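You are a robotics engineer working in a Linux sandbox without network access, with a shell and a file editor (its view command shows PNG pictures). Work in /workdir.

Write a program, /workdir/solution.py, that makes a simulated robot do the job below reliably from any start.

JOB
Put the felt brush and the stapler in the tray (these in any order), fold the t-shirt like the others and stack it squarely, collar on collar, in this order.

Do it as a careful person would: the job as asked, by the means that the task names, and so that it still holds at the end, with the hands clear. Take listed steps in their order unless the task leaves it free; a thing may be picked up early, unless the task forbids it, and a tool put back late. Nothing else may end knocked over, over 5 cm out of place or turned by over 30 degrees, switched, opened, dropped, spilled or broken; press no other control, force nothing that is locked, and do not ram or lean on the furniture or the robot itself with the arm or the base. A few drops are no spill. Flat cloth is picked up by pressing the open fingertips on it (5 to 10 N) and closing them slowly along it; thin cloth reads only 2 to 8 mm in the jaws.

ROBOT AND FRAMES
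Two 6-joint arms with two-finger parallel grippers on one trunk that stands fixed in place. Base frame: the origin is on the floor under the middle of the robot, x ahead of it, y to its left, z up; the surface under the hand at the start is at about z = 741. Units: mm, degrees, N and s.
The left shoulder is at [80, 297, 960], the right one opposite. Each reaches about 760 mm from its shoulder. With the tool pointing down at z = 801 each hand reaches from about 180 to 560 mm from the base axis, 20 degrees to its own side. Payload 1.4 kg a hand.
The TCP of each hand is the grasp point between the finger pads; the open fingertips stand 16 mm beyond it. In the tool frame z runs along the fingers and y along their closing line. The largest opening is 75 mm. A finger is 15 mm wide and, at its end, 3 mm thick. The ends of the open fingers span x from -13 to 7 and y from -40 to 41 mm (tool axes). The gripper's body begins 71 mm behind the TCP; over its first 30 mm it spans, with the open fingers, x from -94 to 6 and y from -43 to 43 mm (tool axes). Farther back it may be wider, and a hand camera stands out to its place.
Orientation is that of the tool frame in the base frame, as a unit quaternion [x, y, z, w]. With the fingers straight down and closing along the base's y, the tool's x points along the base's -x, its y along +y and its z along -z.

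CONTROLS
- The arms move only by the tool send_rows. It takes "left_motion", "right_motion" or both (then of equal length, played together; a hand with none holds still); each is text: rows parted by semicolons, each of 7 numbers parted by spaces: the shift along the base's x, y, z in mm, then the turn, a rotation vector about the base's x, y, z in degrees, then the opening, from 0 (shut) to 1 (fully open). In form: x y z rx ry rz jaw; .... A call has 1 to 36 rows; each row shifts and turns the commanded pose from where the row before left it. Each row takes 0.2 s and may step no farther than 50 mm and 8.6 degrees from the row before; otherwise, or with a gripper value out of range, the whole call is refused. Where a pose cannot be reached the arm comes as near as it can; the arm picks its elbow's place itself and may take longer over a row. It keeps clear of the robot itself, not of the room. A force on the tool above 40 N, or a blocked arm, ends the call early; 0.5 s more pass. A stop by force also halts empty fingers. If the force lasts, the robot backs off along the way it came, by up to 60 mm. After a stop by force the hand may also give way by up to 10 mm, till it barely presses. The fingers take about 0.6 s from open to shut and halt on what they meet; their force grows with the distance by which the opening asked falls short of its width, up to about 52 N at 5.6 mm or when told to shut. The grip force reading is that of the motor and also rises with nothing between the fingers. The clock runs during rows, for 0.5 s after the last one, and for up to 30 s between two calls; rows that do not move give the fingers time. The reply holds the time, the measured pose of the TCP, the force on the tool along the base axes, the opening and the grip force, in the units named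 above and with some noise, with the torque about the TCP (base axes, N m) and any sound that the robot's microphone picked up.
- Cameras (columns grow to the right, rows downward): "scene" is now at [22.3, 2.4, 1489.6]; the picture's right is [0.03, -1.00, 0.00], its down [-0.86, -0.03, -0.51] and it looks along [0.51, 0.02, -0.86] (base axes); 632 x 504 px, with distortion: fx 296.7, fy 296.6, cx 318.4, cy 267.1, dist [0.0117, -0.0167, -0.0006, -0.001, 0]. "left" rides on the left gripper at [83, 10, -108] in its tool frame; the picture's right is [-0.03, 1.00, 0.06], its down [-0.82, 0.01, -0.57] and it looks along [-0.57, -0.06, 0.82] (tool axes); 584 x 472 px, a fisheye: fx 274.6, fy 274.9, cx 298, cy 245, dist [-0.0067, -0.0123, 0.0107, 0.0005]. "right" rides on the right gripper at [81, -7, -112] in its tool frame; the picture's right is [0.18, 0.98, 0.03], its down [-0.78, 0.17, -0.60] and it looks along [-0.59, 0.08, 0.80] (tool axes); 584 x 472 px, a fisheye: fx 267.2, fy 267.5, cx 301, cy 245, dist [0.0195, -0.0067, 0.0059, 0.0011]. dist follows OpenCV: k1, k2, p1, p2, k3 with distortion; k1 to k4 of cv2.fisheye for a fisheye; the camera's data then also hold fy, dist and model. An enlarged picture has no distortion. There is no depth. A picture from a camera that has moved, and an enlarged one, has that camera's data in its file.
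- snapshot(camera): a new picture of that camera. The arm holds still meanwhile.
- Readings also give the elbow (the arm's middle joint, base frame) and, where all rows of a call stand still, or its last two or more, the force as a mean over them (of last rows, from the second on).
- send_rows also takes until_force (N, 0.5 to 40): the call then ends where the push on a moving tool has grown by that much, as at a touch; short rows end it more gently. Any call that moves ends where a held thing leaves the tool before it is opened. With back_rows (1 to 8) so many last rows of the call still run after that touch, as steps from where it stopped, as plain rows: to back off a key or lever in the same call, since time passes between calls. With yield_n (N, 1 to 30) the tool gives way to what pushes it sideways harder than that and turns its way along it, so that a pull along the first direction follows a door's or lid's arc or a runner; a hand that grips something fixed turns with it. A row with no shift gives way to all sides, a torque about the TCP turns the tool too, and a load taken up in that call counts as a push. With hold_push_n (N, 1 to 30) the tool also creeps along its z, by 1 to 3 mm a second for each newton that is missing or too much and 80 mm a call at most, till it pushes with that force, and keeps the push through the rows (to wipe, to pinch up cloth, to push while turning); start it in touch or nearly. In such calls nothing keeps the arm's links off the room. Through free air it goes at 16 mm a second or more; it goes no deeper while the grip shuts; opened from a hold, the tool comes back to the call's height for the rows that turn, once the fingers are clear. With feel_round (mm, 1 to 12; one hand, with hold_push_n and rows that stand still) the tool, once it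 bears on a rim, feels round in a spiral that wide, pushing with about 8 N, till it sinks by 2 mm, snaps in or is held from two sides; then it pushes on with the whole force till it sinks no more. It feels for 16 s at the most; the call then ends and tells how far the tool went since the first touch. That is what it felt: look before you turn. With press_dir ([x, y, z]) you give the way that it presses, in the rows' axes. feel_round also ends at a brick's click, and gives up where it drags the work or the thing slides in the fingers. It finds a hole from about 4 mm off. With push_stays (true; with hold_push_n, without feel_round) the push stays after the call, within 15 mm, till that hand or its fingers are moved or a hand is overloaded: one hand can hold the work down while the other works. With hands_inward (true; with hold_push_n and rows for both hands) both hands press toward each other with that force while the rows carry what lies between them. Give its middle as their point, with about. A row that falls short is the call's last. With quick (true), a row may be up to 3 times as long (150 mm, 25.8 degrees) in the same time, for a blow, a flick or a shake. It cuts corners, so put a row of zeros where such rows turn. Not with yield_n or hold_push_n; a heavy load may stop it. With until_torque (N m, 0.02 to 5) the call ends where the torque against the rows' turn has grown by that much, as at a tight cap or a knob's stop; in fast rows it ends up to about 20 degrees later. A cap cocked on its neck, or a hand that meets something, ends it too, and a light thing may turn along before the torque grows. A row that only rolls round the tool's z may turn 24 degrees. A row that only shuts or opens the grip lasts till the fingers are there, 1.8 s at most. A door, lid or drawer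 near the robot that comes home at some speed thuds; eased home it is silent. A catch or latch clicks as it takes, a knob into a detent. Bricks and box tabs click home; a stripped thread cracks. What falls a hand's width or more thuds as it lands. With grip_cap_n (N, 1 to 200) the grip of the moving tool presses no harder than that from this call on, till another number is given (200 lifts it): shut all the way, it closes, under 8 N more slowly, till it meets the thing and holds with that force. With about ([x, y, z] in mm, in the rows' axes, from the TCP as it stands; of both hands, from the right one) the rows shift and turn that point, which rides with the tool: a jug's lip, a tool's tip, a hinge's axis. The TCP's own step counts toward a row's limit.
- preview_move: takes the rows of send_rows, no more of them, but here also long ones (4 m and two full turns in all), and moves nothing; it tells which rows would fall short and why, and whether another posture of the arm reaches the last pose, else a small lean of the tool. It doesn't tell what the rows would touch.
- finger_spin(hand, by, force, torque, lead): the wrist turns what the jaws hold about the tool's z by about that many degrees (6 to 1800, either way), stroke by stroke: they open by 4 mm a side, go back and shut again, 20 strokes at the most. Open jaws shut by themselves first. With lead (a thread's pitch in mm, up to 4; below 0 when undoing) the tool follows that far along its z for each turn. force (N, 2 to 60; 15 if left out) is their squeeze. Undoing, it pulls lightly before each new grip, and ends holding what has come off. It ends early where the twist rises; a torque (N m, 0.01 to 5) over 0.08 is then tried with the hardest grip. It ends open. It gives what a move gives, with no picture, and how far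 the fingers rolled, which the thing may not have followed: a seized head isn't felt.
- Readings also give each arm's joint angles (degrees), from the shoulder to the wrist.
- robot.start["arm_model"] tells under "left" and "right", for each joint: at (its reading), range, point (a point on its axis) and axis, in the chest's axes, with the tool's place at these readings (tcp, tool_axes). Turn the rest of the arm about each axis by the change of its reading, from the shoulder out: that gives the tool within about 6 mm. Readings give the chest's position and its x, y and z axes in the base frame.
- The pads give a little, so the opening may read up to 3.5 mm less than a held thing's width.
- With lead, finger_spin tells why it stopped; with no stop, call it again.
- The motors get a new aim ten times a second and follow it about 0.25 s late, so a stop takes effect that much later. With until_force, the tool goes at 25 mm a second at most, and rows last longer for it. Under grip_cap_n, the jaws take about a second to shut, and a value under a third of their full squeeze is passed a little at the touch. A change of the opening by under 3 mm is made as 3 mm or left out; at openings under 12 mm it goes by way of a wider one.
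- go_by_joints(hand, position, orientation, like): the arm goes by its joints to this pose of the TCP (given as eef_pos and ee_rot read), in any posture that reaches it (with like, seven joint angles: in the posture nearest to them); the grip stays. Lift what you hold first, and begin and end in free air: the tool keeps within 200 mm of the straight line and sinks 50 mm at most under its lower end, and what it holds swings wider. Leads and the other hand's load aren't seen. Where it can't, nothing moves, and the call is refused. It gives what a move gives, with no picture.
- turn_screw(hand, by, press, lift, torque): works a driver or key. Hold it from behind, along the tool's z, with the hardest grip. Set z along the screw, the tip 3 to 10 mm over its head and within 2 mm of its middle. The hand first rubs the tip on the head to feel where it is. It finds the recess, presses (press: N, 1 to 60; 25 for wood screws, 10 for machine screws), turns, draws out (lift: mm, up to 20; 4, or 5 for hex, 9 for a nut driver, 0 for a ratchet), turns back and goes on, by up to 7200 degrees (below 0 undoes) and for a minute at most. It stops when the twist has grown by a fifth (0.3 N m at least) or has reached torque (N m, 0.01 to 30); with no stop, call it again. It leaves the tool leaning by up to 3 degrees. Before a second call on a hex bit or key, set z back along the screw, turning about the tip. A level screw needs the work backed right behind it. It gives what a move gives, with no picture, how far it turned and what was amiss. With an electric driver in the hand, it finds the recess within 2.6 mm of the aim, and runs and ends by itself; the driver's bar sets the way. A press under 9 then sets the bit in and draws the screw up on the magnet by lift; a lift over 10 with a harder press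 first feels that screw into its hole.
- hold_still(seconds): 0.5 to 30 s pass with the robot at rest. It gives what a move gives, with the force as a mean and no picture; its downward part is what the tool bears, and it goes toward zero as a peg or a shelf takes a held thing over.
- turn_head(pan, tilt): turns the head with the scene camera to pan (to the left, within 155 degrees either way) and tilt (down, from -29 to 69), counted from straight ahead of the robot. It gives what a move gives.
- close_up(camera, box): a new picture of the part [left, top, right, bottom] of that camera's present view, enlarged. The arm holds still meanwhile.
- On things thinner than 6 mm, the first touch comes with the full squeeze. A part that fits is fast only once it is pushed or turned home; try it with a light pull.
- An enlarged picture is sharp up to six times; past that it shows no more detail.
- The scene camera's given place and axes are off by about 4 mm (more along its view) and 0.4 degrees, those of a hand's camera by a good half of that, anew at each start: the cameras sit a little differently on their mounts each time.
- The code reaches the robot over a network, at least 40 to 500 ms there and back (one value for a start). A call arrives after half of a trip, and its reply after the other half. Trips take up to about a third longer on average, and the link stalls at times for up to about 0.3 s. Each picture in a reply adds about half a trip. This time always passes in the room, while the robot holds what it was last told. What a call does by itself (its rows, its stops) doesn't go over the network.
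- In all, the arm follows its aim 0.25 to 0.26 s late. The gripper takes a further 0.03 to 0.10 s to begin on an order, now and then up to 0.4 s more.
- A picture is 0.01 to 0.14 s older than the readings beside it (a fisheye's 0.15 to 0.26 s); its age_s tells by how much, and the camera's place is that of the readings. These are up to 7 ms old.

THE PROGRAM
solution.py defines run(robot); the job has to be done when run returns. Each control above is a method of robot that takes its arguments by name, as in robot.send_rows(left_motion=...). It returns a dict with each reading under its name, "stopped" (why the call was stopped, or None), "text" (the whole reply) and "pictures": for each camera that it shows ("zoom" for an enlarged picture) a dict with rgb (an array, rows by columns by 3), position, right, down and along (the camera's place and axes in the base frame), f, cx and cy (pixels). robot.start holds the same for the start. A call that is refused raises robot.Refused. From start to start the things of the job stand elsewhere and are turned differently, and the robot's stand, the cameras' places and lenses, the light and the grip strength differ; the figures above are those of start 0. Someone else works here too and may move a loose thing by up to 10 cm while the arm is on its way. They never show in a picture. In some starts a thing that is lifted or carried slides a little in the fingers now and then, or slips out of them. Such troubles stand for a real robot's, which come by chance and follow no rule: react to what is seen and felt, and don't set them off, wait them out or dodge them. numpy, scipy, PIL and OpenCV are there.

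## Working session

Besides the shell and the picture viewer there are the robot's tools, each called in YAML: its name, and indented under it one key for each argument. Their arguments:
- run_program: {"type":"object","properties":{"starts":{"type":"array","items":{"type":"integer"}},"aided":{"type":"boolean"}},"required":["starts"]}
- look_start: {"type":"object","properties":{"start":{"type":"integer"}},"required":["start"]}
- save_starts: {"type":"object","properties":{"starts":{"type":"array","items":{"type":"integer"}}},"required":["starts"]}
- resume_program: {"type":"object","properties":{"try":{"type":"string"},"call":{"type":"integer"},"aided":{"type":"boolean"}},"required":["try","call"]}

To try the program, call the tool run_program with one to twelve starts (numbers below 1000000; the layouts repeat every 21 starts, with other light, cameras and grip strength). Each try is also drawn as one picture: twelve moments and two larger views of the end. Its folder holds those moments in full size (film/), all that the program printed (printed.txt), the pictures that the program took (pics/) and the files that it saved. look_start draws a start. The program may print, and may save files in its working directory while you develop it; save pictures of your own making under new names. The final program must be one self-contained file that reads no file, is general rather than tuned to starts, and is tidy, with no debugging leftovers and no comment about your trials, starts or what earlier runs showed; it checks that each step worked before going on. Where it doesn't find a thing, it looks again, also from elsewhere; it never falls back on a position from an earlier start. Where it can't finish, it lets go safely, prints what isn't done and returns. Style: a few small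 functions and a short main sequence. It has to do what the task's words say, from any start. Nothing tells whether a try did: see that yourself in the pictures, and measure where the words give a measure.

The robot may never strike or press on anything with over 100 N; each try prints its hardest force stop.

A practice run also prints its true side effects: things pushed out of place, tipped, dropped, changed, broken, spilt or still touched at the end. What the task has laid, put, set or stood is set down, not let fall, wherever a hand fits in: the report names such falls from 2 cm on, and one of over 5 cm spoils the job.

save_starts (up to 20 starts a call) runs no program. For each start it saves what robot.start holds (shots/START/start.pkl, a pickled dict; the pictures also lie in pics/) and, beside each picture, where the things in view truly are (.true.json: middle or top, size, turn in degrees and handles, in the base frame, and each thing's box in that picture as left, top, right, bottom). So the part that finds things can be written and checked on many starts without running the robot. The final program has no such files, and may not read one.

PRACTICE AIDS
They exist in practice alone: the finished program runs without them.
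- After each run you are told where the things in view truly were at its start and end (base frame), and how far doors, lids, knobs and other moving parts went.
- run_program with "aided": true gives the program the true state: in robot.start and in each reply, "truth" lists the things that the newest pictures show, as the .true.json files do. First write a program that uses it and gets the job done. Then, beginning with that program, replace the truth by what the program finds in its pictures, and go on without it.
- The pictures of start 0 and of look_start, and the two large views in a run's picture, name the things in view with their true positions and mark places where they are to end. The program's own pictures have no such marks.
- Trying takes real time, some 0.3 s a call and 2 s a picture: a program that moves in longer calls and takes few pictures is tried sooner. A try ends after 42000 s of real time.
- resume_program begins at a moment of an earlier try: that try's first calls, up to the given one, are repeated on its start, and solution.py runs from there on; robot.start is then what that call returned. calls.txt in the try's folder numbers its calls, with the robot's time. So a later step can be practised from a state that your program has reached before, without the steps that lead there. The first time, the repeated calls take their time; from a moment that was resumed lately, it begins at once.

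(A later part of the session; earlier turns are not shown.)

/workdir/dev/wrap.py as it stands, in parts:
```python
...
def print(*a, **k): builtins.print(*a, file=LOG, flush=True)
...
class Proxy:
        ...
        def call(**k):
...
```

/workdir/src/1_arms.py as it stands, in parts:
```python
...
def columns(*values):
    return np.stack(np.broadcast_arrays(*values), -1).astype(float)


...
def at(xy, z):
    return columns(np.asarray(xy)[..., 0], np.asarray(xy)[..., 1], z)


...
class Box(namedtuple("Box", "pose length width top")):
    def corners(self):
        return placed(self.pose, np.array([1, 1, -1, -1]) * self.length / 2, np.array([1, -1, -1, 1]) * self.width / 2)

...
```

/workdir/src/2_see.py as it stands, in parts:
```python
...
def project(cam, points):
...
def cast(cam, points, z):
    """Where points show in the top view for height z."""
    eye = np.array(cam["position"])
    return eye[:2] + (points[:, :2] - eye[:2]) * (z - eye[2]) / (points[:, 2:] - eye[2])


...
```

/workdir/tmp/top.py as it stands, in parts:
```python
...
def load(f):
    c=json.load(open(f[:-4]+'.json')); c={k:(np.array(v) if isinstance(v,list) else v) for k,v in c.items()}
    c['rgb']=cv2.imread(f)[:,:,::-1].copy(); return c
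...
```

```bash
cd /workdir; sed -n '/> fold_in_half/,$p' runs/011_start13/log.txt | cut -c1-230 | grep -v "^< push_pile"; sed -n '/> fold_in_half/,/< fold_in_half/p' runs/011_start10/log.txt | cut -c1-330 | tail -8
```

```text
> fold_in_half ()
  #57 t-1.0 r177 snaps scene
= find_tray ([289 -357 -4.7], 199.7, 130.9, 775.4) cpu0.1
= find_shirt [190 46.7 -3.6] cpu0.2
= find_pile [418 456 -7.7] cpu0.1
> pinch (745.4, {l:([449 189], R(-94,0,0)), r:([429 -127], R(-75,0,0))}, (48, 60, 72, 72), {l:1.3, r:1.3})
  #58 t109.9 r183 send_ | l n30 [452 187 782] R(-94,-0,0) F[-2  2  1] w48.2 | r n30 [430 -125 778] R(-74,-0,0) F[-5 -3  1] w48.0 
  #59 t111.1 r195 send_ | l n3 [448 189 746] R(-94,0,-0) F[0 0 3] w48.2 | r n3 [431 -124 749] R(-75,-0,0) F[5 0 3] w48.0 
  #60 t112.3 r239 send_ | l n3 [449 189 746] R(-93,0,-0) F[-1  1  6] w48.2 | r n3 [431 -125 748] R(-75,-1,0) F[-2 -1  7] w48.0 
  #61 t114.6 r313 send_ | l n1 [452 190 745] R(-93,-1,1) F[-2  0  8] w3.2 | r n1 [437 -120 747] R(-75,-1,1) F[ 0 -1  9] w3.5 
  #62 t115.6 r353 send_ | l n2 [449 190 756] R(-93,-0,-0) F[-1  0 -1] w3.0 | r n2 [430 -124 758] R(-75,-1,-0) F[ 5  2 -2] w3.5 
< pinch None cpu0.2
  #63 t123.5 r628 send_ | l n36 [264 -123 779] R(-26,1,-0) F[-3  8  1] w3.0 | r n36 [550 -255 780] R(-25,3,2) F[6 2 0] w3.5 
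  #64 t124.4 r657 send_ | l n1 [257 -134 769] R(-26,1,-0) F[-5 11  1] w3.0 | r n1 [543 -266 769] R(-25,1,1) F[-10   1   1] w3.5 
  #65 t130.4 r791 send_ | l n1 [258 -135 770] R(-25,1,-0) F[1 2 1] w21.0 | r n1 [544 -264 770] R(-25,0,2) F[1 0 0] w21.5 
  #66 t131.5 r814 send_ | l n3 [257 -131 784] R(-25,0,0) F[0 0 0] w21.0 | r n3 [542 -269 784] R(-25,1,0) F[2 0 0] w21.5  stopped in row 3 (left hand): the arm was blocked (arm near the other arm); the commanded pose is now the mea
  #67 t135.5 r819 send_ | r n17 [169 -561 945] R(-60,-0,-0) F[0 1 0] w45.5 
  #68 t141.4 r823 send_ | l n26 [169 559 943] R(60,-0,0) F[ 0 -2 -2] w45.0 
< fold_in_half [430 -137 65.0] cpu1.0
  #69 t-1.0 r824 snaps scene [T t-shir [443 -128 752] y90]
  #70 t-1.0 r825 close scene
= find_print [436 -159 63.4] cpu0.0
= find_half ([436 -159 63.4], <435x755>, [-76.0 171]) cpu0.1
  #71 t-1.0 r825 snaps scene
= find_pile [418 456 -7.8] cpu0.1
> slide_pile ([418 456 -7.8], <185x4>, <435x755>, 20)
= plan_slide (452.4, ([430 322 45.9], [400 285 60.0])) cpu6.2
> push_pile (745.4, [418 456 -7.8], [430 322 45.9], <435x755>)
  #72 t151.5 r837 send_ | l n11 [398 610 783] R(82,0,-0) F[1 1 1] w75.0 
  #73 t156.6 r846 send_ | l n22 [319 377 748] R(136,0,0) F[1 2 0] w75.0 
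  #74 t157.6 r847 send_ | l n2 [305 390 759] R(136,0,-0) F[ 2  1 -2] w75.0 
  #75 t162.7 r851 send_ | l n22 [170 560 947] R(60,-0,0) F[ 0 -1 -1] w45.0 
  #76 t-1.0 r851 snaps scene [T folded [428 325 776] y42] [T folded [430 335 755] y39]
= find_pile [428 326 38.6] cpu0.1
= plan_slide (369.5, ([439 303 46.5], [400 240 65.0])) cpu11.8
> push_pile (745.4, [428 326 38.6], [439 303 46.5], <435x755>)
  #77 t179.6 r873 send_ | l n20 [328 429 786] R(129,-22,-1) F[1 0 1] w75.0 
  #78 t182.4 r876 send_ | l n11 [343 375 749] R(136,-21,1) F[ 0  1 -2] w75.0 
  #79 t183.4 r877 send_ | l n2 [328 388 759] R(136,-22,1) F[0 0 1] w75.0 
  #80 t188.8 r881 send_ | l n23 [166 564 948] R(60,-0,0) F[-2 -6 -3] w45.0 
  #81 t-1.0 r881 snaps scene [T folded [439 313 776] y42] [T folded [442 323 755] y39]
= find_pile [439 314 41.4] cpu0.1
= plan_slide (360.4, ([400 270 60.0])) cpu11.1
> push_pile (745.4, [439 314 41.4], [400 270 60.0], <435x755>)
  #82 t203.7 r902 send_ | l n13 [534 464 782] R(41,12,-0) F[2 1 1] w75.0 
  #83 t206.3 r906 send_ | l n10 [434 420 752] R(60,14,-1) F[ 3  1 -1] w75.0 
  #84 t207.3 r908 send_ | l n2 [434 434 761] R(60,12,0) F[-3 -1  1] w75.0 
  #85 t210.4 r910 send_ | l n12 [169 558 940] R(60,-0,0) F[1 1 0] w45.0 
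  #86 t-1.0 r910 snaps scene [T folded [399 277 776] y56] [T folded [398 288 755] y53]
= find_pile [401 278 55.1] cpu0.1
< slide_pile [401 278 55.1] cpu29.6
> fold_onto_pile (([436 -159 63.4], <435x755>, [-76.0 171]), [401 278 55.1])
> pinch (745.4, {r:([320 -162], R(63,27,0)), l:([393 -15.2], R(63,-12,0))}, (44, 56, 68, 75), {r:2.5, l:3.3})
  #87 t217.2 r915 send_ | l n29 [395 -18.3 784] R(63,-12,-0) F[-1  1  1] w45.0 | r n29 [324 -155 782] R(63,27,-0) F[-1  1  2] w45.5 
  #88 t218.9 r956 send_ | l n3 [392 -17.5 752] R(63,-13,-1) F[1 1 4] w44.0 | r n3 [324 -157 753] R(64,28,-0) F[-2 -1  9] w42.5 
  #89 t220.2 r990 send_ | l n3 [392 -17.9 752] R(63,-13,-0) F[-2  2  6] w44.0 | r n3 [324 -157 752] R(64,28,-0) F[-3 -2 11] w42.5 
  #90 t225.8 r1147 send_ | l n1 [394 -23.6 750] R(63,-15,-1) F[-3  2 10] w6.5 | r n1 [329 -154 752] R(64,29,-1) F[-4 -2 12] w5.8 
  #91 t226.9 r1169 send_ | l n2 [392 -16.5 755] R(64,-13,-0) F[-1  0 -1] w6.5 | r n2 [320 -160 773] R(64,27,0) F[ 0  1 -2] w5.8 
< pinch None cpu0.2
  #92 t234.8 r1319 send_ | l n36 [421 341 1122] R(44,16,-32) F[0 0 1] w6.5 | r n36 [330 215 1119] R(50,57,-3) F[-1 -3 -4] w5.5 
  #93 t239.6 r1507 send_ | l n21 [366 377 819] R(55,-11,-19) F[2 1 0] w6.2 | r n21 [280 241 825] R(54,29,-19) F[ 2  2 -1] w5.5 right hand : row 21 (row 21: the arm can't take that pose from this posture; short by 8.0 mm and 2.0 de
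  #94 t245.2 r1655 send_ | l n1 [367 377 819] R(55,-11,-20) F[0 0 0] w21.2 | r n1 [279 239 824] R(54,28,-19) F[ 0 -1  0] w21.5 
  #95 t246.3 r1684 send_ | l n3 [361 384 866] R(55,-11,-20) F[-1  0 -1] w21.2 | r n3 [275 234 844] R(54,28,-19) F[0 0 0] w21.5 right hand : row 2 (row 2: the arm can't take that pose from this posture; short by 24.0 mm and 0.0 deg
  #96 t252.1 r1692 send_ | r n26 [161 -563 943] R(-60,0,-0) F[-1  2 -1] w45.5 
  #97 t255.0 r1694 send_ | l n11 [169 566 945] R(60,0,-0) F[-1 -2 -1] w45.2 
< fold_onto_pile None cpu0.6
  #98 t-1.0 r1695 snaps scene [T t-shir [397 271 800] y90]
= find_pile [404 282 56.8] cpu0.1
> slide_pile ([401 278 55.1], <27x4>, <435x755>, 7)
= plan_slide (374.2, ([454 344 35.1], [422 452 -5.7])) cpu3.0
> push_pile (745.4, [401 278 55.1], [454 344 35.1], <435x755>)
  #99 t262.7 r1703 send_ | l n18 [296 179 789] R(55,43,-0) F[0 4 1] w75.0 
  #100 t266.7 r1785 send_ | l n17 [344 295 758] R(34,44,-1) F[ 0 -6  3] w75.0 
  #101 t267.8 r1804 send_ | l n2 [322 289 763] R(35,43,0) F[ 2  0 -3] w75.0 
  #102 t271.6 r1807 send_ | l n16 [160 553 940] R(60,0,0) F[2 2 1] w45.0 
  #103 t-1.0 r1808 snaps scene [T t-shir [459 332 800] y90] [T folded [462 335 776] y38] [T folded [454 336 755] y37]
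= find_pile [461 336 37.5] cpu0.1
= plan_slide (222.7, ([422 452 -5.7])) cpu0.9
> push_pile (745.4, [457 332 35.8], [422 452 -5.7], <435x755>)
  #104 t278.1 r1814 send_ | l n22 [501 194 783] R(-54,0,0) F[ 7 -2  1] w75.0 
  #105 t282.1 r1884 send_ | l n17 [364 340 749] R(-97,1,0) F[ 2 -2 -2] w75.0 
  #106 t283.2 r1896 send_ | l n2 [359 324 759] R(-96,0,-0) F[ 3  1 -2] w75.0 
  #107 t289.6 r1901 send_ | l n29 [168 560 945] R(60,-1,0) F[-1 -1 -1] w45.0 
  #108 t-1.0 r1901 snaps scene [T t-shir [451 438 800] y90] [T folded [456 438 776] y-6] [T folded [452 436 755] y-4]
= find_pile [457 439 -5.8] cpu0.1
= plan_slide (363.6, ([440 373 6.0], [422 452 -5.7])) cpu4.1
> push_pile (745.4, [451 439 -7.5], [440 373 6.0], <435x755>)
  #109 t297.5 r1911 send_ | l n13 [457 585 781] R(82,-1,-0) F[-8 -6  0] w75.0 
  #110 t300.1 r1947 send_ | l n10 [423 501 753] R(97,2,-1) F[6 6 0] w75.0 
  #111 t301.2 r1968 send_ | l n2 [418 514 764] R(96,1,-0) F[-3 -3  0] w75.0 
  #112 t305.0 r1971 send_ | l n16 [170 561 942] R(60,-0,0) F[-1  1 -1] w45.0 
  #113 t-1.0 r1972 snaps scene [T t-shir [436 392 800] y90] [T folded [441 393 776] y-1] [T folded [441 396 755] y0]
= find_pile [442 392 -1.6] cpu0.1
= plan_slide (169.9, ([422 460 -5.7])) cpu0.3
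> push_pile (745.4, [437 392 -3.3], [422 460 -5.7], <435x755>)
  #114 t312.1 r1978 send_ | l n28 [465 256 788] R(-93,-22,0) F[ 4 -1 -1] w75.0 
  #115 t315.0 r2019 send_ | l n11 [452 337 757] R(-96,-22,1) F[ 0 -4  3] w75.0 
  #116 t316.0 r2030 send_ | l n2 [438 325 758] R(-96,-22,-1) F[-1  1 -1] w75.0 
  #117 t322.7 r2035 send_ | l n30 [170 551 944] R(60,-0,0) F[-1 -1 -1] w45.0 
  #118 t-1.0 r2036 snaps scene [T t-shir [439 445 800] y90] [T folded [444 444 776] y-6] [T folded [440 442 755] y-5]
= find_pile [445 445 -5.8] cpu0.1
= plan_slide (333.4, ([433 404 3.7], [422 460 -5.7])) cpu3.9
> push_pile (745.4, [439 445 -7.5], [433 404 3.7], <435x755>)
  #119 t330.2 r2046 send_ | l n12 [432 595 785] R(82,-0,-0) F[-9 -7 -1] w75.0 
  #120 t333.1 r2077 send_ | l n11 [400 530 749] R(94,1,-1) F[2 2 0] w75.0 
  #121 t334.1 r2093 send_ | l n2 [395 543 762] R(94,0,-0) F[-4 -4  1] w75.0 
  #122 t337.8 r2096 send_ | l n15 [170 562 942] R(60,-0,0) F[0 2 1] w45.0 
  #123 t-1.0 r2097 snaps scene [T t-shir [432 422 800] y90] [T folded [437 421 776] y-1] [T folded [437 424 755] y0]
= find_pile [439 422 -2.1] cpu0.1
= plan_slide (180.9, ([422 460 -5.7])) cpu0.3
> push_pile (745.4, [434 422 -3.8], [422 460 -5.7], <435x755>)
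  #124 t345.0 r2102 send_ | l n29 [470 285 785] R(-94,-22,0) F[1 0 2] w75.0 
  #125 t347.9 r2131 send_ | l n11 [458 338 755] R(-96,-22,1) F[ 2 -3  3] w75.0 
  #126 t348.9 r2134 send_ | l n2 [445 325 758] R(-96,-22,-1) F[ 1  0 -1] w75.0 
  #127 t355.6 r2138 send_ | l n30 [171 551 948] R(60,-0,1) F[0 0 0] w45.0 
  #128 t-1.0 r2139 snaps scene [T t-shir [432 448 800] y90] [T folded [437 447 776] y-3] [T folded [438 447 755] y-2]
= find_pile [439 448 -3.3] cpu0.1
= plan_slide (277.1, ([429 420 6.8], [422 460 -5.7])) cpu4.1
> push_pile (745.4, [433 448 -5.0], [429 420 6.8], <435x755>)
  #129 t363.2 r2148 send_ | l n12 [399 596 780] R(85,-12,0) F[3 3 0] w75.0 
  #130 t365.9 r2163 send_ | l n10 [375 542 752] R(97,-9,-1) F[ 5  6 -1] w75.0 
  #131 t366.9 r2176 send_ | l n2 [369 556 764] R(97,-10,0) F[-4 -5  0] w75.0 
  #132 t370.5 r2182 send_ | l n15 [171 563 944] R(60,-1,-0) F[0 3 0] w45.0 
  #133 t-1.0 r2183 snaps scene [T t-shir [432 440 800] y90] [T folded [438 439 776] y-1] [T folded [438 441 755] y-1]
= find_pile [440 440 -2.2] cpu0.1
< slide_pile [434 441 -3.9] cpu18.0
  #65 t117.4 r497 send_ | l n36 [375 103 1007] R(-26,8,-0) F[0 0 0] w1.8 | r n36 [658 -31.5 1006] R(-16,36,37) F[0 0 0] w3.4 right hand : row 24 (row 24: the arm is stretched; short by 9.0 mm and 2.0 degrees)
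  #66 t118.3 r534 send_ | l n1 [374 104 1006] R(-25,8,-1) F[ 1 -1  0] w20.8 | r n1 [659 -32.0 1006] R(-15,36,36) F[0 0 0] w21.3 
  #67 t119.1 r556 send_ | l n3 [371 105 1023] R(-25,8,-0) F[ 5 -2  3] w20.8 | r n3 [657 -32.4 1013] R(-15,37,37) F[ 0  0 -1] w21.3 left hand : row 1 (row 1: joint 4 at its end (1 is at the shoulder); short by 9.0 mm and 0.0 degrees) right hand : row 1 (row 1: the arm is stretched; short by 12.0 mm and 0.0 degrees)
  #68 t124.6 r569 send_ | r n22 [303 -756 869] R(-59,12,0) F[ 2 -5  2] w45.5  stopped in row 22 (right hand): the arm was blocked; the commanded pose is now the measured one
  #69 t125.3 r570 send_ | r n8 [303 -757 871] R(-59,12,0) F[-2  3 -4] w45.5 right hand : row 1 (row 1: joint 4 at its end (1 is at the shoulder); short by 10.0 mm and 3.0 degrees) 
  #70 t126.1 r570 send_ | r n8 [303 -757 871] R(-59,12,0) F[-1  1 -1] w45.5 right hand : row 1 (row 1: joint 4 at its end (1 is at the shoulder); short by 8.0 mm and 3.0 degrees) 
  #71 t130.1 r574 send_ | l n17 [167 560 945] R(60,0,0) F[-1 -2  0] w45.0 
< fold_in_half [430 -137 65.0] cpu0.8
```

View /workdir/runs/011_start13/film.png

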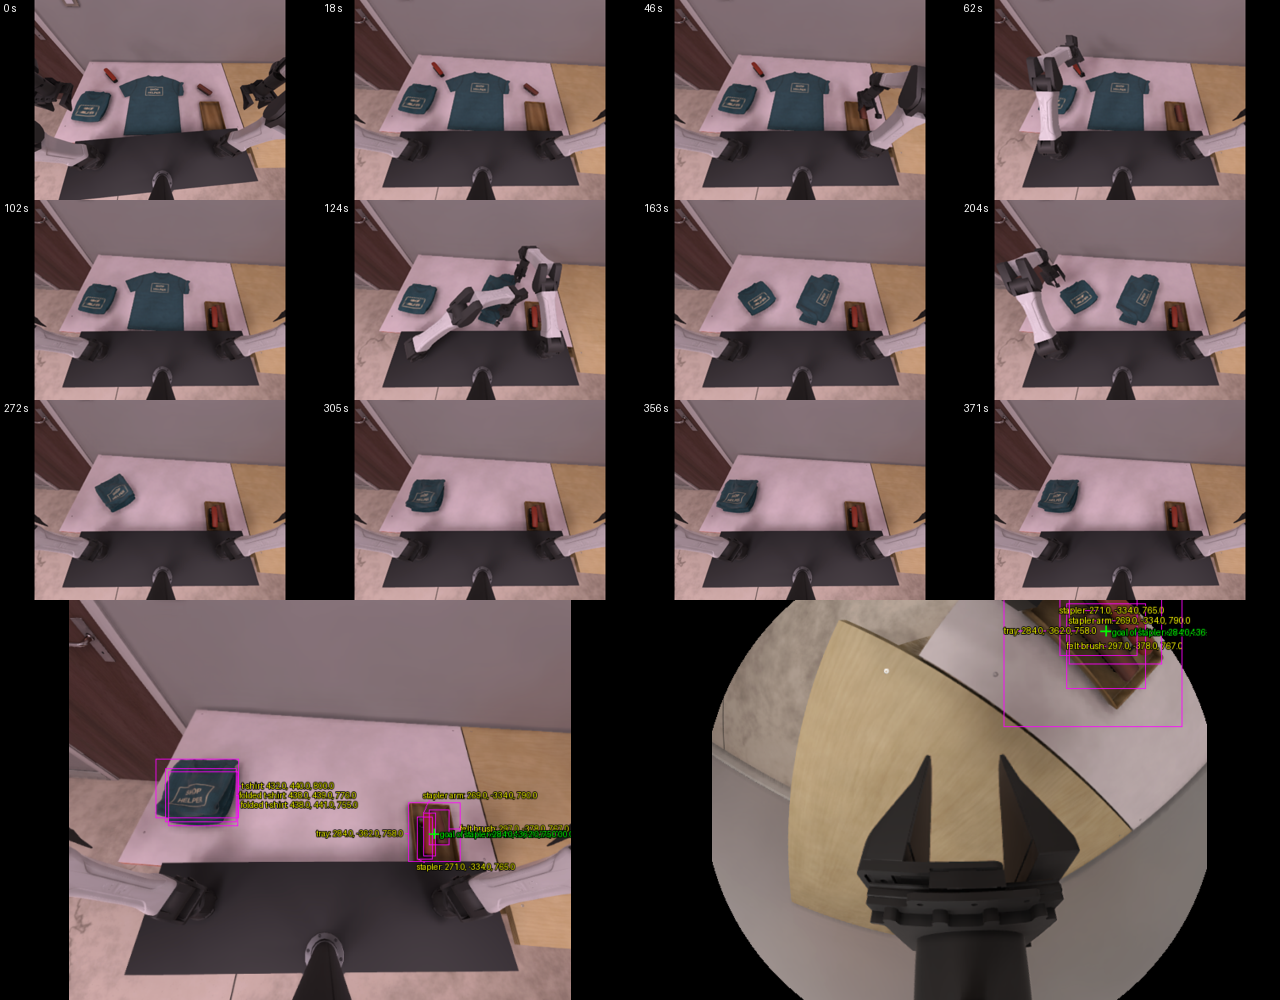

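```bash
cd /workdir && cat > tmp/tv.py <<'EOF'
"""tv.py out cols size  run:call[:x,y,half] ...   top views with truth overlay"""
import sys,glob,pickle,re
for f in sorted(glob.glob('/workdir/src/*.py')): exec(open(f).read())
from PIL import Image, ImageDraw
def tv(spec,size):
    p=spec.split(':'); d='/workdir/runs/'+p[0]; 
    f=sorted(glob.glob(d+'/cam*.pkl'))[int(p[1])] if int(p[1])<0 else d+'/cam%03d.pkl'%int(p[1])
    cam=pickle.load(open(f,'rb')); T=cam.get('truth') or []
    piles=sorted([t for t in T if t['name']=='folded t-shirt'],key=lambda t:-t['centre'][2]); sh=[t for t in T if t['name']=='t-shirt']
    if len(p)>2: x,y,h=map(float,p[2].split(',')); z=790
    else: x,y,z=sh[0]['centre']; h=260
    g=columns(*np.meshgrid(np.linspace(x+h,x-h,size),np.linspace(y+h,y-h,size),indexing='ij'))
    uv=project(cam,at(g,z)).astype(np.float32)
    im=cv2.remap(np.float32(cam['rgb']),uv[...,0],uv[...,1],cv2.INTER_CUBIC); im=(im.clip(0,255)/255)**0.6*255
    I=Image.fromarray(np.uint8(im)); D=ImageDraw.Draw(I)
    P=lambda q:[((y+h-b)/(2*h)*size,(x+h-a)/(2*h)*size) for a,b in cast(cam,np.array(q,float),z)]
    for t in piles[:1]: D.polygon(P(at(Box(np.array([*t['centre'][:2],t['yaw']+90]),244,215,0).corners(),t['centre'][2]+10)),outline=(255,255,0))
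    for t in sh:
        for q,c in zip(P(t['own_corners']+[t['neck']]),['red','red','blue','blue','magenta']): D.ellipse([q[0]-2,q[1]-2,q[0]+2,q[1]+2],fill=c)
    D.text((3,3),spec,fill=(255,0,0)); return I
if __name__=='__main__':
    cols,size=int(sys.argv[2]),int(sys.argv[3]); ims=[tv(s,size) for s in sys.argv[4:]]
    W=Image.new('RGB',(size*cols,size*((len(ims)+cols-1)//cols)))
    for k,i in enumerate(ims): W.paste(i,(size*(k%cols),size*(k//cols)))
    W.save(sys.argv[1])
EOF
for s in 2 7 15; do echo == $s; sed -n '/< fold_in_half/,/< fold_onto_pile/p' runs/011_start$s/log.txt | grep -E "find_half|slide_pile|T folded|push_pile \(" | cut -c1-200;  sed -n '/> fold_onto_pile/,/find_pile/p' runs/011_start$s/log.txt | cut -c1-330| sed -E 's/ t[0-9.]+ r[0-9]+ send_//'; done
```

```text
== 2
= find_half ([429 -98.5 59.7], <435x755>, [-77.5 173]) cpu0.1
> slide_pile ([334 465 5.5], <38x4>, <435x755>, 20)
> push_pile (748.9, [334 465 5.5], [421 347 54.2], <435x755>)
  #87 t-1.0 r870 snaps scene [T folded [389 364 779] y43] [T folded [392 373 759] y40]
> push_pile (748.9, [390 360 42.1], [430 300 60.0], <435x755>)
  #92 t-1.0 r888 snaps scene [T folded [427 319 779] y59] [T folded [426 329 759] y56]
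< slide_pile [429 316 57.4] cpu5.2
> fold_onto_pile (([429 -98.5 59.7], <435x755>, [-77.5 173]), [429 316 57.4])
> pinch (748.9, {r:([313 -94.9], R(60,27,0)), l:([396 47.5], R(60,-12,0))}, (44, 56, 68, 75), {r:2.5, l:3.3})
  #93 | l n25 [397 43.9 782] R(60,-13,-0) F[0 1 2] w45.1 | r n25 [318 -85.9 786] R(59,27,-0) F[-2 -2  1] w45.1 
  #94 | l n3 [397 44.9 754] R(60,-13,0) F[0 1 1] w44.0 | r n3 [317 -90.1 760] R(60,29,-0) F[-3 -2 12] w43.2 
  #95 | l n3 [397 45.0 752] R(60,-13,-0) F[-2  1  5] w44.0 | r n3 [317 -90.1 760] R(60,29,-0) F[-2 -1 11] w43.2 
  #96 | l n1 [400 38.5 752] R(60,-14,-1) F[-2  2 10] w4.1 | r n1 [321 -85.9 760] R(61,30,-0) F[-1 -2  9] w4.9 
  #97 | l n2 [395 43.5 759] R(60,-13,-0) F[ 4 -2 -2] w4.1 | r n2 [312 -93.8 777] R(60,27,1) F[ 2  1 -3] w4.6 
< pinch None cpu0.2
  #98 | l n36 [396 409 1177] R(42,25,-36) F[-4 -4 -8] w3.7 | r n36 [309 275 1182] R(50,73,-3) F[-1 -2 -1] w4.4 right hand : row 31 (row 31: the arm is stretched; short by 6.0 mm and 0.0 degrees)
  #99 | l n1 [398 412 1179] R(41,27,-36) F[-1 -1  0] w20.7 | r n1 [309 274 1183] R(50,73,-3) F[0 0 0] w21.4 
  #100 | l n3 [396 416 1197] R(40,28,-36) F[4 2 5] w20.7 | r n3 [306 270 1185] R(49,72,-4) F[ 2 -1  0] w21.4 left hand : row 1 (row 1: joint 4 at its end (1 is at the shoulder); short by 6.0 mm and 0.0 degrees) right hand : row 1 (row 1: the arm is stretched; short by 11.0 mm and 0.0 degrees)
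  #101 | r n32 [158 -575 944] R(-60,1,0) F[ 3 -3  0] w45.6 
  #102 | l n14 [162 563 940] R(60,0,0) F[ 0 -2  0] w44.9 
< fold_onto_pile None cpu0.4
  #103 t-1.0 r1393 snaps scene [T t-shir [340 388 790] y90]
= find_pile [390 336 54.5] cpu0.1
== 7
= find_half ([440 -122 61.9], <435x755>, [-60.9 191]) cpu0.1
> slide_pile ([325 523 11.8], <50x4>, <435x755>, 20)
> push_pile (743.3, [325 523 11.8], [423 371 56.3], <435x755>)
  #87 t-1.0 r1093 snaps scene [T folded [412 358 777] y57] [T folded [412 367 756] y54]
> push_pile (743.3, [411 362 55.7], [385 330 75.0], <435x755>)
  #92 t-1.0 r1104 snaps scene [T folded [382 321 777] y72] [T folded [381 330 756] y69]
< slide_pile [383 325 72.0] cpu5.5
> fold_onto_pile (([440 -122 61.9], <435x755>, [-60.9 191]), [383 325 72.0])
> pinch (743.3, {r:([332 -109], R(62,27,0)), l:([402 22.2], R(62,-12,0))}, (44, 56, 68, 75), {r:2.5, l:3.3})
  #93 | l n27 [401 24.7 781] R(62,-12,-0) F[-5  2  2] w45.1 | r n27 [335 -98.5 777] R(62,27,-0) F[-1  1  3] w44.4 
  #94 | l n3 [403 17.8 753] R(62,-13,-1) F[-5  3  4] w41.8 | r n3 [334 -105 753] R(62,28,0) F[-3 -2  8] w43.7 
  #95 | l n3 [404 16.1 752] R(62,-13,-1) F[1 1 6] w44.4 | r n3 [335 -104 753] R(62,28,0) F[-4 -2 10] w43.7 
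  #96 | l n1 [410 11.3 751] R(62,-14,-2) F[-1  2  9] w6.7 | r n1 [342 -99.3 752] R(62,30,-1) F[-3 -2 11] w5.2 
  #97 | l n2 [402 16.7 756] R(62,-13,0) F[ 6 -2 -2] w6.7 | r n2 [331 -108 769] R(62,27,0) F[ 1  0 -3] w5.2 
< pinch None cpu0.2
  #98 | l n36 [404 371 1100] R(65,9,-33) F[-2 -2 -4] w5.9 | r n36 [348 231 1099] R(65,58,-12) F[5 9 6] w4.8 
  #99 | l n20 [320 395 818] R(72,-10,-20) F[2 1 1] w5.9 | r n20 [273 254 820] R(72,27,-20) F[-2 -7  0] w4.8 
  #100 | l n1 [319 393 818] R(72,-10,-20) F[ 0 -1  0] w20.7 | r n1 [273 254 818] R(72,26,-20) F[-1 -4 -1] w20.7 
  #101 | l n3 [309 400 888] R(72,-11,-19) F[ 0  0 -2] w20.7 | r n3 [259 242 883] R(72,26,-20) F[-1 -6 -2] w20.7 
  #102 | r n27 [161 -564 948] R(-60,0,-0) F[0 1 0] w44.8 
  #103 | l n11 [166 565 946] R(60,0,-1) F[2 2 1] w44.8 
< fold_onto_pile None cpu0.5
  #104 t-1.0 r1794 snaps scene [T t-shir [378 277 804] y90]
= find_pile [386 309 74.3] cpu0.1
== 15
= find_half ([437 -150 61.3], <435x755>, [-75.4 169]) cpu0.1
> slide_pile ([353 370 -7.8], <155x4>, <435x755>, 20)
> push_pile (735.8, [353 370 -7.8], [379 246 37.3], <435x755>)
  #82 t-1.0 r885 snaps scene [T folded [386 257 769] y40] [T folded [389 266 749] y37]
> push_pile (735.8, [387 258 37.4], [430 285 60.0], <435x755>)
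> push_pile (735.8, [387 258 37.7], [430 300 60.0], <435x755>)
  #91 t-1.0 r914 snaps scene [T folded [435 298 769] y63] [T folded [436 308 749] y60]
< slide_pile [438 299 62.4] cpu8.5
> fold_onto_pile (([437 -150 61.3], <435x755>, [-75.4 169]), [438 299 62.4])
> pinch (735.8, {r:([322 -148], R(61,27,0)), l:([400 -4.8], R(61,-12,0))}, (44, 56, 68, 75), {r:2.5, l:3.3})
  #92 | l n28 [402 -9.3 771] R(61,-12,-1) F[-1  0  1] w44.8 | r n28 [326 -141 770] R(61,27,-0) F[-1 -2  2] w44.8 
  #93 | l n3 [402 -9.2 745] R(61,-13,-1) F[-1  0  4] w44.8 | r n3 [331 -141 747] R(61,29,-1) F[0 1 6] w42.0 
  #94 | l n3 [403 -11.1 744] R(61,-13,-1) F[ 3 -2  4] w43.8 | r n3 [334 -139 747] R(61,30,-1) F[ 2 -1  5] w41.6 
  #95 | l n3 [403 -11.7 744] R(61,-14,-1) F[-3  3  8] w43.4 | r n3 [335 -138 747] R(61,30,-1) F[ 0 -1  9] w41.6 
  #96 | l n1 [407 -16.4 744] R(61,-14,-2) F[-2  2 10] w6.6 | r n1 [338 -136 746] R(61,31,-1) F[-2 -2 10] w6.3 
  #97 | l n2 [402 -8.9 747] R(61,-14,-0) F[ 4 -2 -3] w6.6 | r n2 [324 -146 764] R(61,28,0) F[ 3  2 -3] w6.3 
< pinch None cpu0.2
  #98 | l n36 [398 395 1164] R(50,18,-37) F[-3 -3 -6] w6.3 | r n36 [322 249 1167] R(54,66,-10) F[-1 -3 -2] w6.3 right hand : row 32 (row 32: the arm is stretched; short by 5.0 mm and 0.0 degrees) 
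  #99 | l n1 [399 396 1166] R(50,18,-37) F[ 0 -1 -1] w21.3 | r n1 [321 249 1167] R(54,67,-10) F[ 0 -1 -1] w21.3 
  #100 | l n3 [395 397 1183] R(50,19,-37) F[0 0 1] w21.3 | r n3 [320 247 1173] R(53,67,-10) F[ 0 -2 -1] w21.3 left hand : row 1 (row 1: joint 4 at its end (1 is at the shoulder); short by 6.0 mm and 0.0 degrees) right hand : row 1 (row 1: the arm is stretched; short by 18.0 mm and 0.0 degrees) 
  #101 | r n30 [159 -572 933] R(-60,0,-0) F[-1  1 -1] w45.1 
  #102 | l n14 [161 562 940] R(60,0,0) F[-1 -1 -1] w45.5 
< fold_onto_pile None cpu0.4
  #103 t-1.0 r1443 snaps scene [T t-shir [331 357 771] y90]
= find_pile [382 316 57.9] cpu0.1
```

```bash
cd /workdir && for s in 2 7 13 15; do grep -A2 "< fold_in_half" runs/011_start$s/log.txt | grep -oE "#[0-9]+" | tr '\n' ' '; done; python3 tmp/tv.py tmp/a.png 4 420 011_start2:92 011_start7:92 011_start13:86 011_start15:91 011_start7:104 011_start7:-1 011_start13:103 011_start13:-1; sed -n '/< fold_onto_pile/,$p' runs/011_start7/log.txt | cut -c1-230| sed -E 's/ t[0-9.]+ r[0-9]+ send_//' | grep -v "^<\|w45"
```

```text
#80 #81 #80 #81 #69 #70 #73 #74   #104 t-1.0 r1794 snaps scene [T t-shir [378 277 804] y90]
= find_pile [386 309 74.3] cpu0.1
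> slide_pile ([383 325 72.0], <27x4>, <435x755>, 7)
= plan_slide (335.8, ([404 387 56.5], [325 518 10.0])) cpu1.7
> push_pile (743.3, [383 325 72.0], [404 387 56.5], <435x755>)
  #105 | l n31 [316 194 786] R(-108,-22,0) F[-2 -1  6] w74.7 
  #106 | l n11 [327 233 754] R(-116,-21,4) F[ 0 -1  1] w74.7 , the hardest at 40 N stopped in row 9 (left hand): the force on the tool passed its limit at 40 N (the readings are from after the stop); the command
  #107 | l n2 [311 218 761] R(-116,-21,3) F[ 1  1 -2] w74.7 , the hardest at 40 N
  #109 t-1.0 r1956 snaps scene [T t-shir [385 289 794] y90] [T folded [405 359 777] y68] [T folded [399 365 756] y66]
= find_pile [390 331 66.0] cpu0.1
= plan_slide (303.0, ([321 518 10.0])) cpu1.6
> push_pile (743.3, [390 348 63.7], [321 518 10.0], <435x755>)
  #110 | l n19 [489 241 784] R(-27,-11,0) F[-5  1  1] w75.1 , the hardest at 40 N
  #111 | l n23 [316 386 751] R(-82,-8,4) F[ 3 -8  7] w75.1 , the hardest at 40 N
  #112 | l n2 [294 378 755] R(-79,-10,-0) F[ 0  0 -2] w75.1 , the hardest at 40 N
  #114 t-1.0 r2182 snaps scene [T t-shir [284 477 793] y90] [T folded [351 508 777] y19] [T folded [355 510 756] y21]
= find_pile [318 490 14.7] cpu0.1
= plan_slide (110.7, ([325 518 14.0])) cpu0.4
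> push_pile (743.3, [330 500 12.5], [325 518 14.0], <435x755>)
  #115 | l n26 [388 379 783] R(-77,-22,0) F[-4  1  1] w75.1 , the hardest at 40 N
  #116 | l n11 [386 413 756] R(-77,-21,1) F[ 5 -3  2] w74.7 , the hardest at 40 N
  #117 | l n2 [385 398 761] R(-76,-22,-0) F[-4  0  1] w75.1 , the hardest at 40 N
  #119 t-1.0 r2246 snaps scene [T t-shir [281 487 793] y90] [T folded [349 518 777] y18] [T folded [353 520 756] y20]
= find_pile [316 499 14.1] cpu0.1
= plan_slide (106.5, ([325 522 14.0])) cpu0.4
> push_pile (743.3, [328 510 11.9], [325 522 14.0], <435x755>)
  #120 | l n26 [393 388 783] R(-78,-22,0) F[-3  2  1] w75.1 , the hardest at 40 N
  #121 | l n11 [392 418 755] R(-77,-21,1) F[ 1 -2  3] w75.1 , the hardest at 40 N
  #122 | l n2 [390 403 760] R(-76,-22,-0) F[-1  0  0] w75.1 , the hardest at 40 N
  #124 t-1.0 r2287 snaps scene [T t-shir [280 491 793] y90] [T folded [347 522 777] y18] [T folded [352 524 756] y20]
= find_pile [314 503 14.2] cpu0.1
```

View /workdir/tmp/a.png

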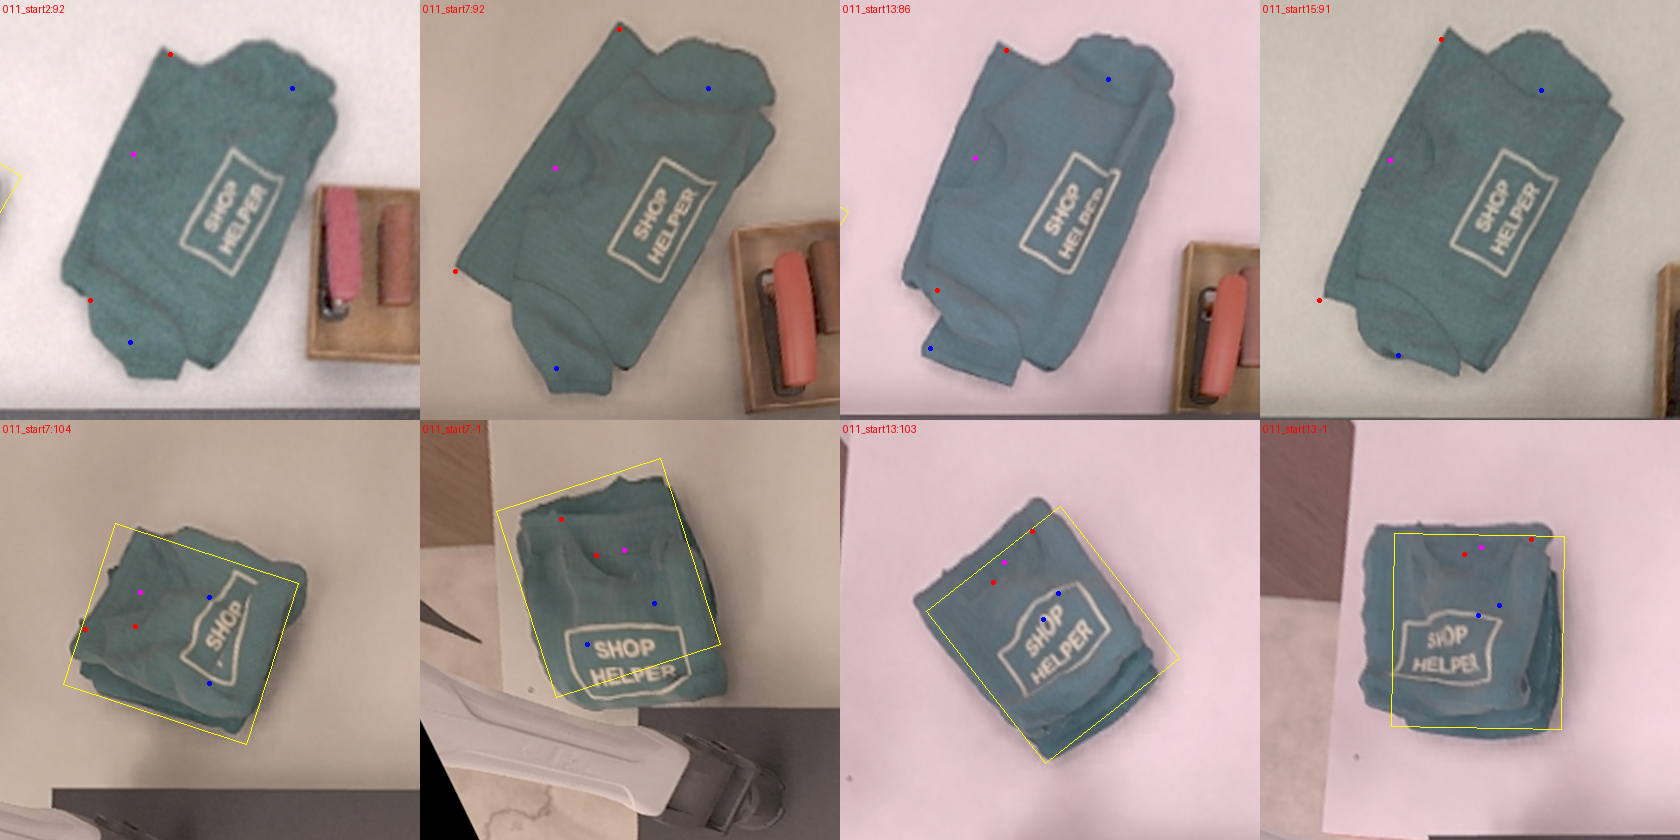

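```bash
cd /workdir && python3 - <<'EOF'
import pickle
for r,c in (('7',92),('7',104),('13',86),('13',98),('13',133),('2',92),('15',91)):
    for t in pickle.load(open(f'runs/011_start{r}/cam{c:03d}.pkl','rb'))['truth']:
        if t['name']=='t-shirt': print(r,c,{k:v for k,v in t.items() if k not in('name','box','own_corners')})
EOF
cat dev/e4.py | head -70; ls runs/011_start7/pics | tail -30 | tr '\n' ' '
```

```text
7 92 {'centre': [458.0, -89.0, 753.0], 'corners': [[230.0, -56.0, 748.0], [601.0, -266.0, 748.0], [683.0, -76.0, 751.0], [384.0, 128.0, 748.0]], 'top_z': 777.0, 'lies_open': 0.56, 'neck': [510.0, 3.0, 752.0]}
7 104 {'centre': [378.0, 277.0, 804.0], 'corners': [[263.0, 233.0, 818.0], [426.0, 154.0, 826.0], [502.0, 365.0, 800.0], [341.0, 448.0, 798.0]], 'top_z': 852.0, 'lies_open': 0.26, 'neck': [428.0, 366.0, 798.0]}
13 86 {'centre': [443.0, -128.0, 752.0], 'corners': [[239.0, -142.0, 767.0], [599.0, -284.0, 746.0], [645.0, -75.0, 747.0], [261.0, 21.0, 747.0]], 'top_z': 777.0, 'lies_open': 0.52, 'neck': [507.0, -36.0, 751.0]}
13 98 {'centre': [397.0, 271.0, 800.0], 'corners': [[262.0, 221.0, 816.0], [419.0, 143.0, 811.0], [556.0, 325.0, 784.0], [372.0, 423.0, 796.0]], 'top_z': 832.0, 'lies_open': 0.27, 'neck': [461.0, 357.0, 794.0]}
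13 133 {'centre': [432.0, 440.0, 800.0], 'corners': [[326.0, 531.0, 815.0], [328.0, 359.0, 818.0], [561.0, 332.0, 784.0], [549.0, 540.0, 795.0]], 'top_z': 831.0, 'lies_open': 0.27, 'neck': [539.0, 429.0, 794.0]}
2 92 {'centre': [436.0, -67.0, 756.0], 'corners': [[233.0, -77.0, 763.0], [580.0, -231.0, 755.0], [632.0, -16.0, 762.0], [341.0, 107.0, 757.0]], 'top_z': 780.0, 'lies_open': 0.52, 'neck': [506.0, 28.0, 754.0]}
15 91 {'centre': [448.0, -117.0, 744.0], 'corners': [[243.0, -127.0, 742.0], [545.0, -293.0, 754.0], [662.0, -82.0, 740.0], [338.0, 70.0, 740.0]], 'top_z': 766.0, 'lies_open': 0.52, 'neck': [509.0, -18.0, 745.0]}

def dirn(a): return np.array([np.cos(np.radians(a)), np.sin(np.radians(a))])
def rolled(r, e, angle): return Rot.from_rotvec(at(e, 0) * angle, degrees=True) * r

def zoom(s, pts, pad=10):
    uv = project(s.cam, pts)
    return s.robot.close_up(camera='scene', box=[int(v) for v in [*np.maximum(uv.min(0) - pad, 0), *np.minimum(uv.max(0) + pad, [631, 503])]])['pictures'].get('zoom', s.cam)

def print_frame(s, cam, near, a, dz):
    view = top_view(cam, s.z + dz); soft = cv2.GaussianBlur(view, (0, 0), .7)
    inside = grown(s.shirt(dz), -14) & (np.linalg.norm(GRID - near, axis=-1) < 140)
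    red = soft[..., 0]; m = inside & (red > (np.median(red[inside]) + np.percentile(red[inside], 99.3)) / 2)
    (x, y), size, ang = cv2.minAreaRect(np.float32(GRID[m])); ang = a + wrap(ang - a, 90)
    print('print', round(x), round(y), np.round(size), round(ang, 1), 'expected', np.round(near), a)
    return np.array([x, y]), ang

def tuck(s, uf, inset, slack, phi, opening):
    P, a = s.frame(); w = 182 - inset
    p = {h: P(uf, w * SIDE[h]) for h in SIDE}
    r0 = {h: tool(max(a - 90, heading(from_base(h, p[h])) - 100)) for h in SIDE}
    s.pinch({h: (p[h], r0[h]) for h in SIDE}, opening=opening)
    F = np.array([375, P(250, 0)[1] - 130]); M = P(uf, 0); w -= slack; e = dirn(phi)
    def go(path, step):
        s.carry({h: [at(m + w * SIDE[h] * dirn(b + 90), z) for m, b, z in path] for h in SIDE},
                {h: [mix(r0[h], tool(phi - 90), (b - a) / (phi - a)) for m, b, z in path] for h in SIDE}, step=step)
    go([(M, a, 275)], 35); s.snap('up')
    go([(M + (F + 265 * e - M) * k, a + (phi - a) * k, 275 - 15 * k) for k in (.2, .4, .6, .8, 1)], 30)
    go([(F + 25 * e, phi, 40), (F, phi, 20)], 30)
    s.release(SIDE, .3); s.park(); s.snap('tucked', True)
    return F

def zigzag(s, F, phi, ub, opening, v1, z1, roll, force):
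    e = dirn(phi); n = dirn(phi + 90)
    cam = zoom(s, [at(F + u * e + v * n, s.z) for u in (0, 250) for v in (-190, 190)])
    C, a = print_frame(s, cam, F + 88 * e, phi, 14) if REAL else (F + 88 * e, phi)
    e = dirn(a); n = dirn(a + 90)
    q = GRID[s.shirt(8)] - C; ua = (q @ e)[abs(q @ n - 107) < 20].min() + 24 if REAL else -66
    print('ua', ua)
    U = {'right': ua, 'left': ub - 338.5}
    r0 = {'right': tool(a, 27), 'left': tool(a, -12)}
    s.pinch({h: (C + U[h] * e + 107 * n, r0[h]) for h in SIDE}, opening=opening, top=16, force=force)
    def go(path, step):
        s.carry({h: [at(C + (U[h] - 2 * SIDE[h]) * e + v * n, z) for v, z, k in path] for h in SIDE},
                {h: [rolled(r0[h], e, -k) for v, z, k in path] for h in SIDE}, step=step)
    go([(40, 150, 0), (30, 390, 15), (80, 385, 15)], 35); s.snap('hang')
    zoom(s, [at(C + u * e + 80 * n, s.z + z) for u in (-140, 220) for z in (0, 400)], 25)
    go([(v1, z1, 0)], 30); s.snap('turn')
    go([(-107, 198, 0), (-45, 152, 10), (45, 72, roll), (97, 32, roll)], 25); s.snap('end')
    s.release(SIDE, .27); s.park(['right']); s.park(['left']); s.snap('done')
    cam = zoom(s, [at(C + u * e + v * n, s.z) for u in (-140, 220) for v in (-170, 170)])
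    if REAL:
        q = GRID[s.shirt(20)] - C; print('extent', np.percentile(q @ e, [0, 100]).round(), np.percentile(q @ n, [0, 100]).round(), 'area', len(q) * 4)
        print_frame(s, cam, C, a, 30)
    s.A.move({'left': [(at((300, 400), 950), tool(0)), (at(C + [-130, 200], s.z + 130), tool(-50, 20))]}, jaw=1); s.robot.snapshot(camera='left')

def piles(s, tag):
    r = s.robot.snapshot(camera='scene')
    T = sorted([t for t in r['truth'] if t['name'] == 'folded t-shirt' and 'centre' in t], key=lambda t: -t['centre'][2])
    print('PILE', tag, [(t['centre'], t['yaw'], t['tilt']) for t in T])
    if T: s.c, s.b = np.array(T[0]['centre'][:2]), s.b + wrap(T[0]['yaw'] + 90 - s.b, 90)

def push(s, side, offset, slant, length, turn=0, jaw=0):
    """side: heading of the inward normal in the pile frame"""
    A = s.A; d = s.b + side; half = 122 if side % 180 == 0 else 107.5
    p = s.c - half * dirn(d) + offset * dirn(d + 90)
    yaw = heading(from_base('left', p)); yaw += wrap(d + turn / 2 - yaw, 180) - turn / 2
    r = tool(yaw)
    print('PUSH', side, offset, slant, length, turn, jaw, np.round(p))
    A.move({'left': [(at(p - 40 * dirn(d), s.z + 110), r), (at(p - 40 * dirn(d), s.z + 23), r), (at(p - 8 * dirn(d), s.z + 23), r)]}, jaw=jaw, step=25)
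    p = p - 8 * dirn(d); path = []
062_scene.json 062_scene.png 063_zoom.json 063_zoom.png 066_right.json 066_right.png 077_scene.json 077_scene.png 078_scene.json 078_scene.png 100_scene.json 100_scene.png 101_zoom.json 101_zoom.png 102_scene.json 102_scene.png 108_scene.json 108_scene.png 114_scene.json 114_scene.png 128_scene.json 128_scene.png 134_scene.json 134_scene.png 140_scene.json 140_scene.png 146_scene.json 146_scene.png 152_scene.json 152_scene.png 
```

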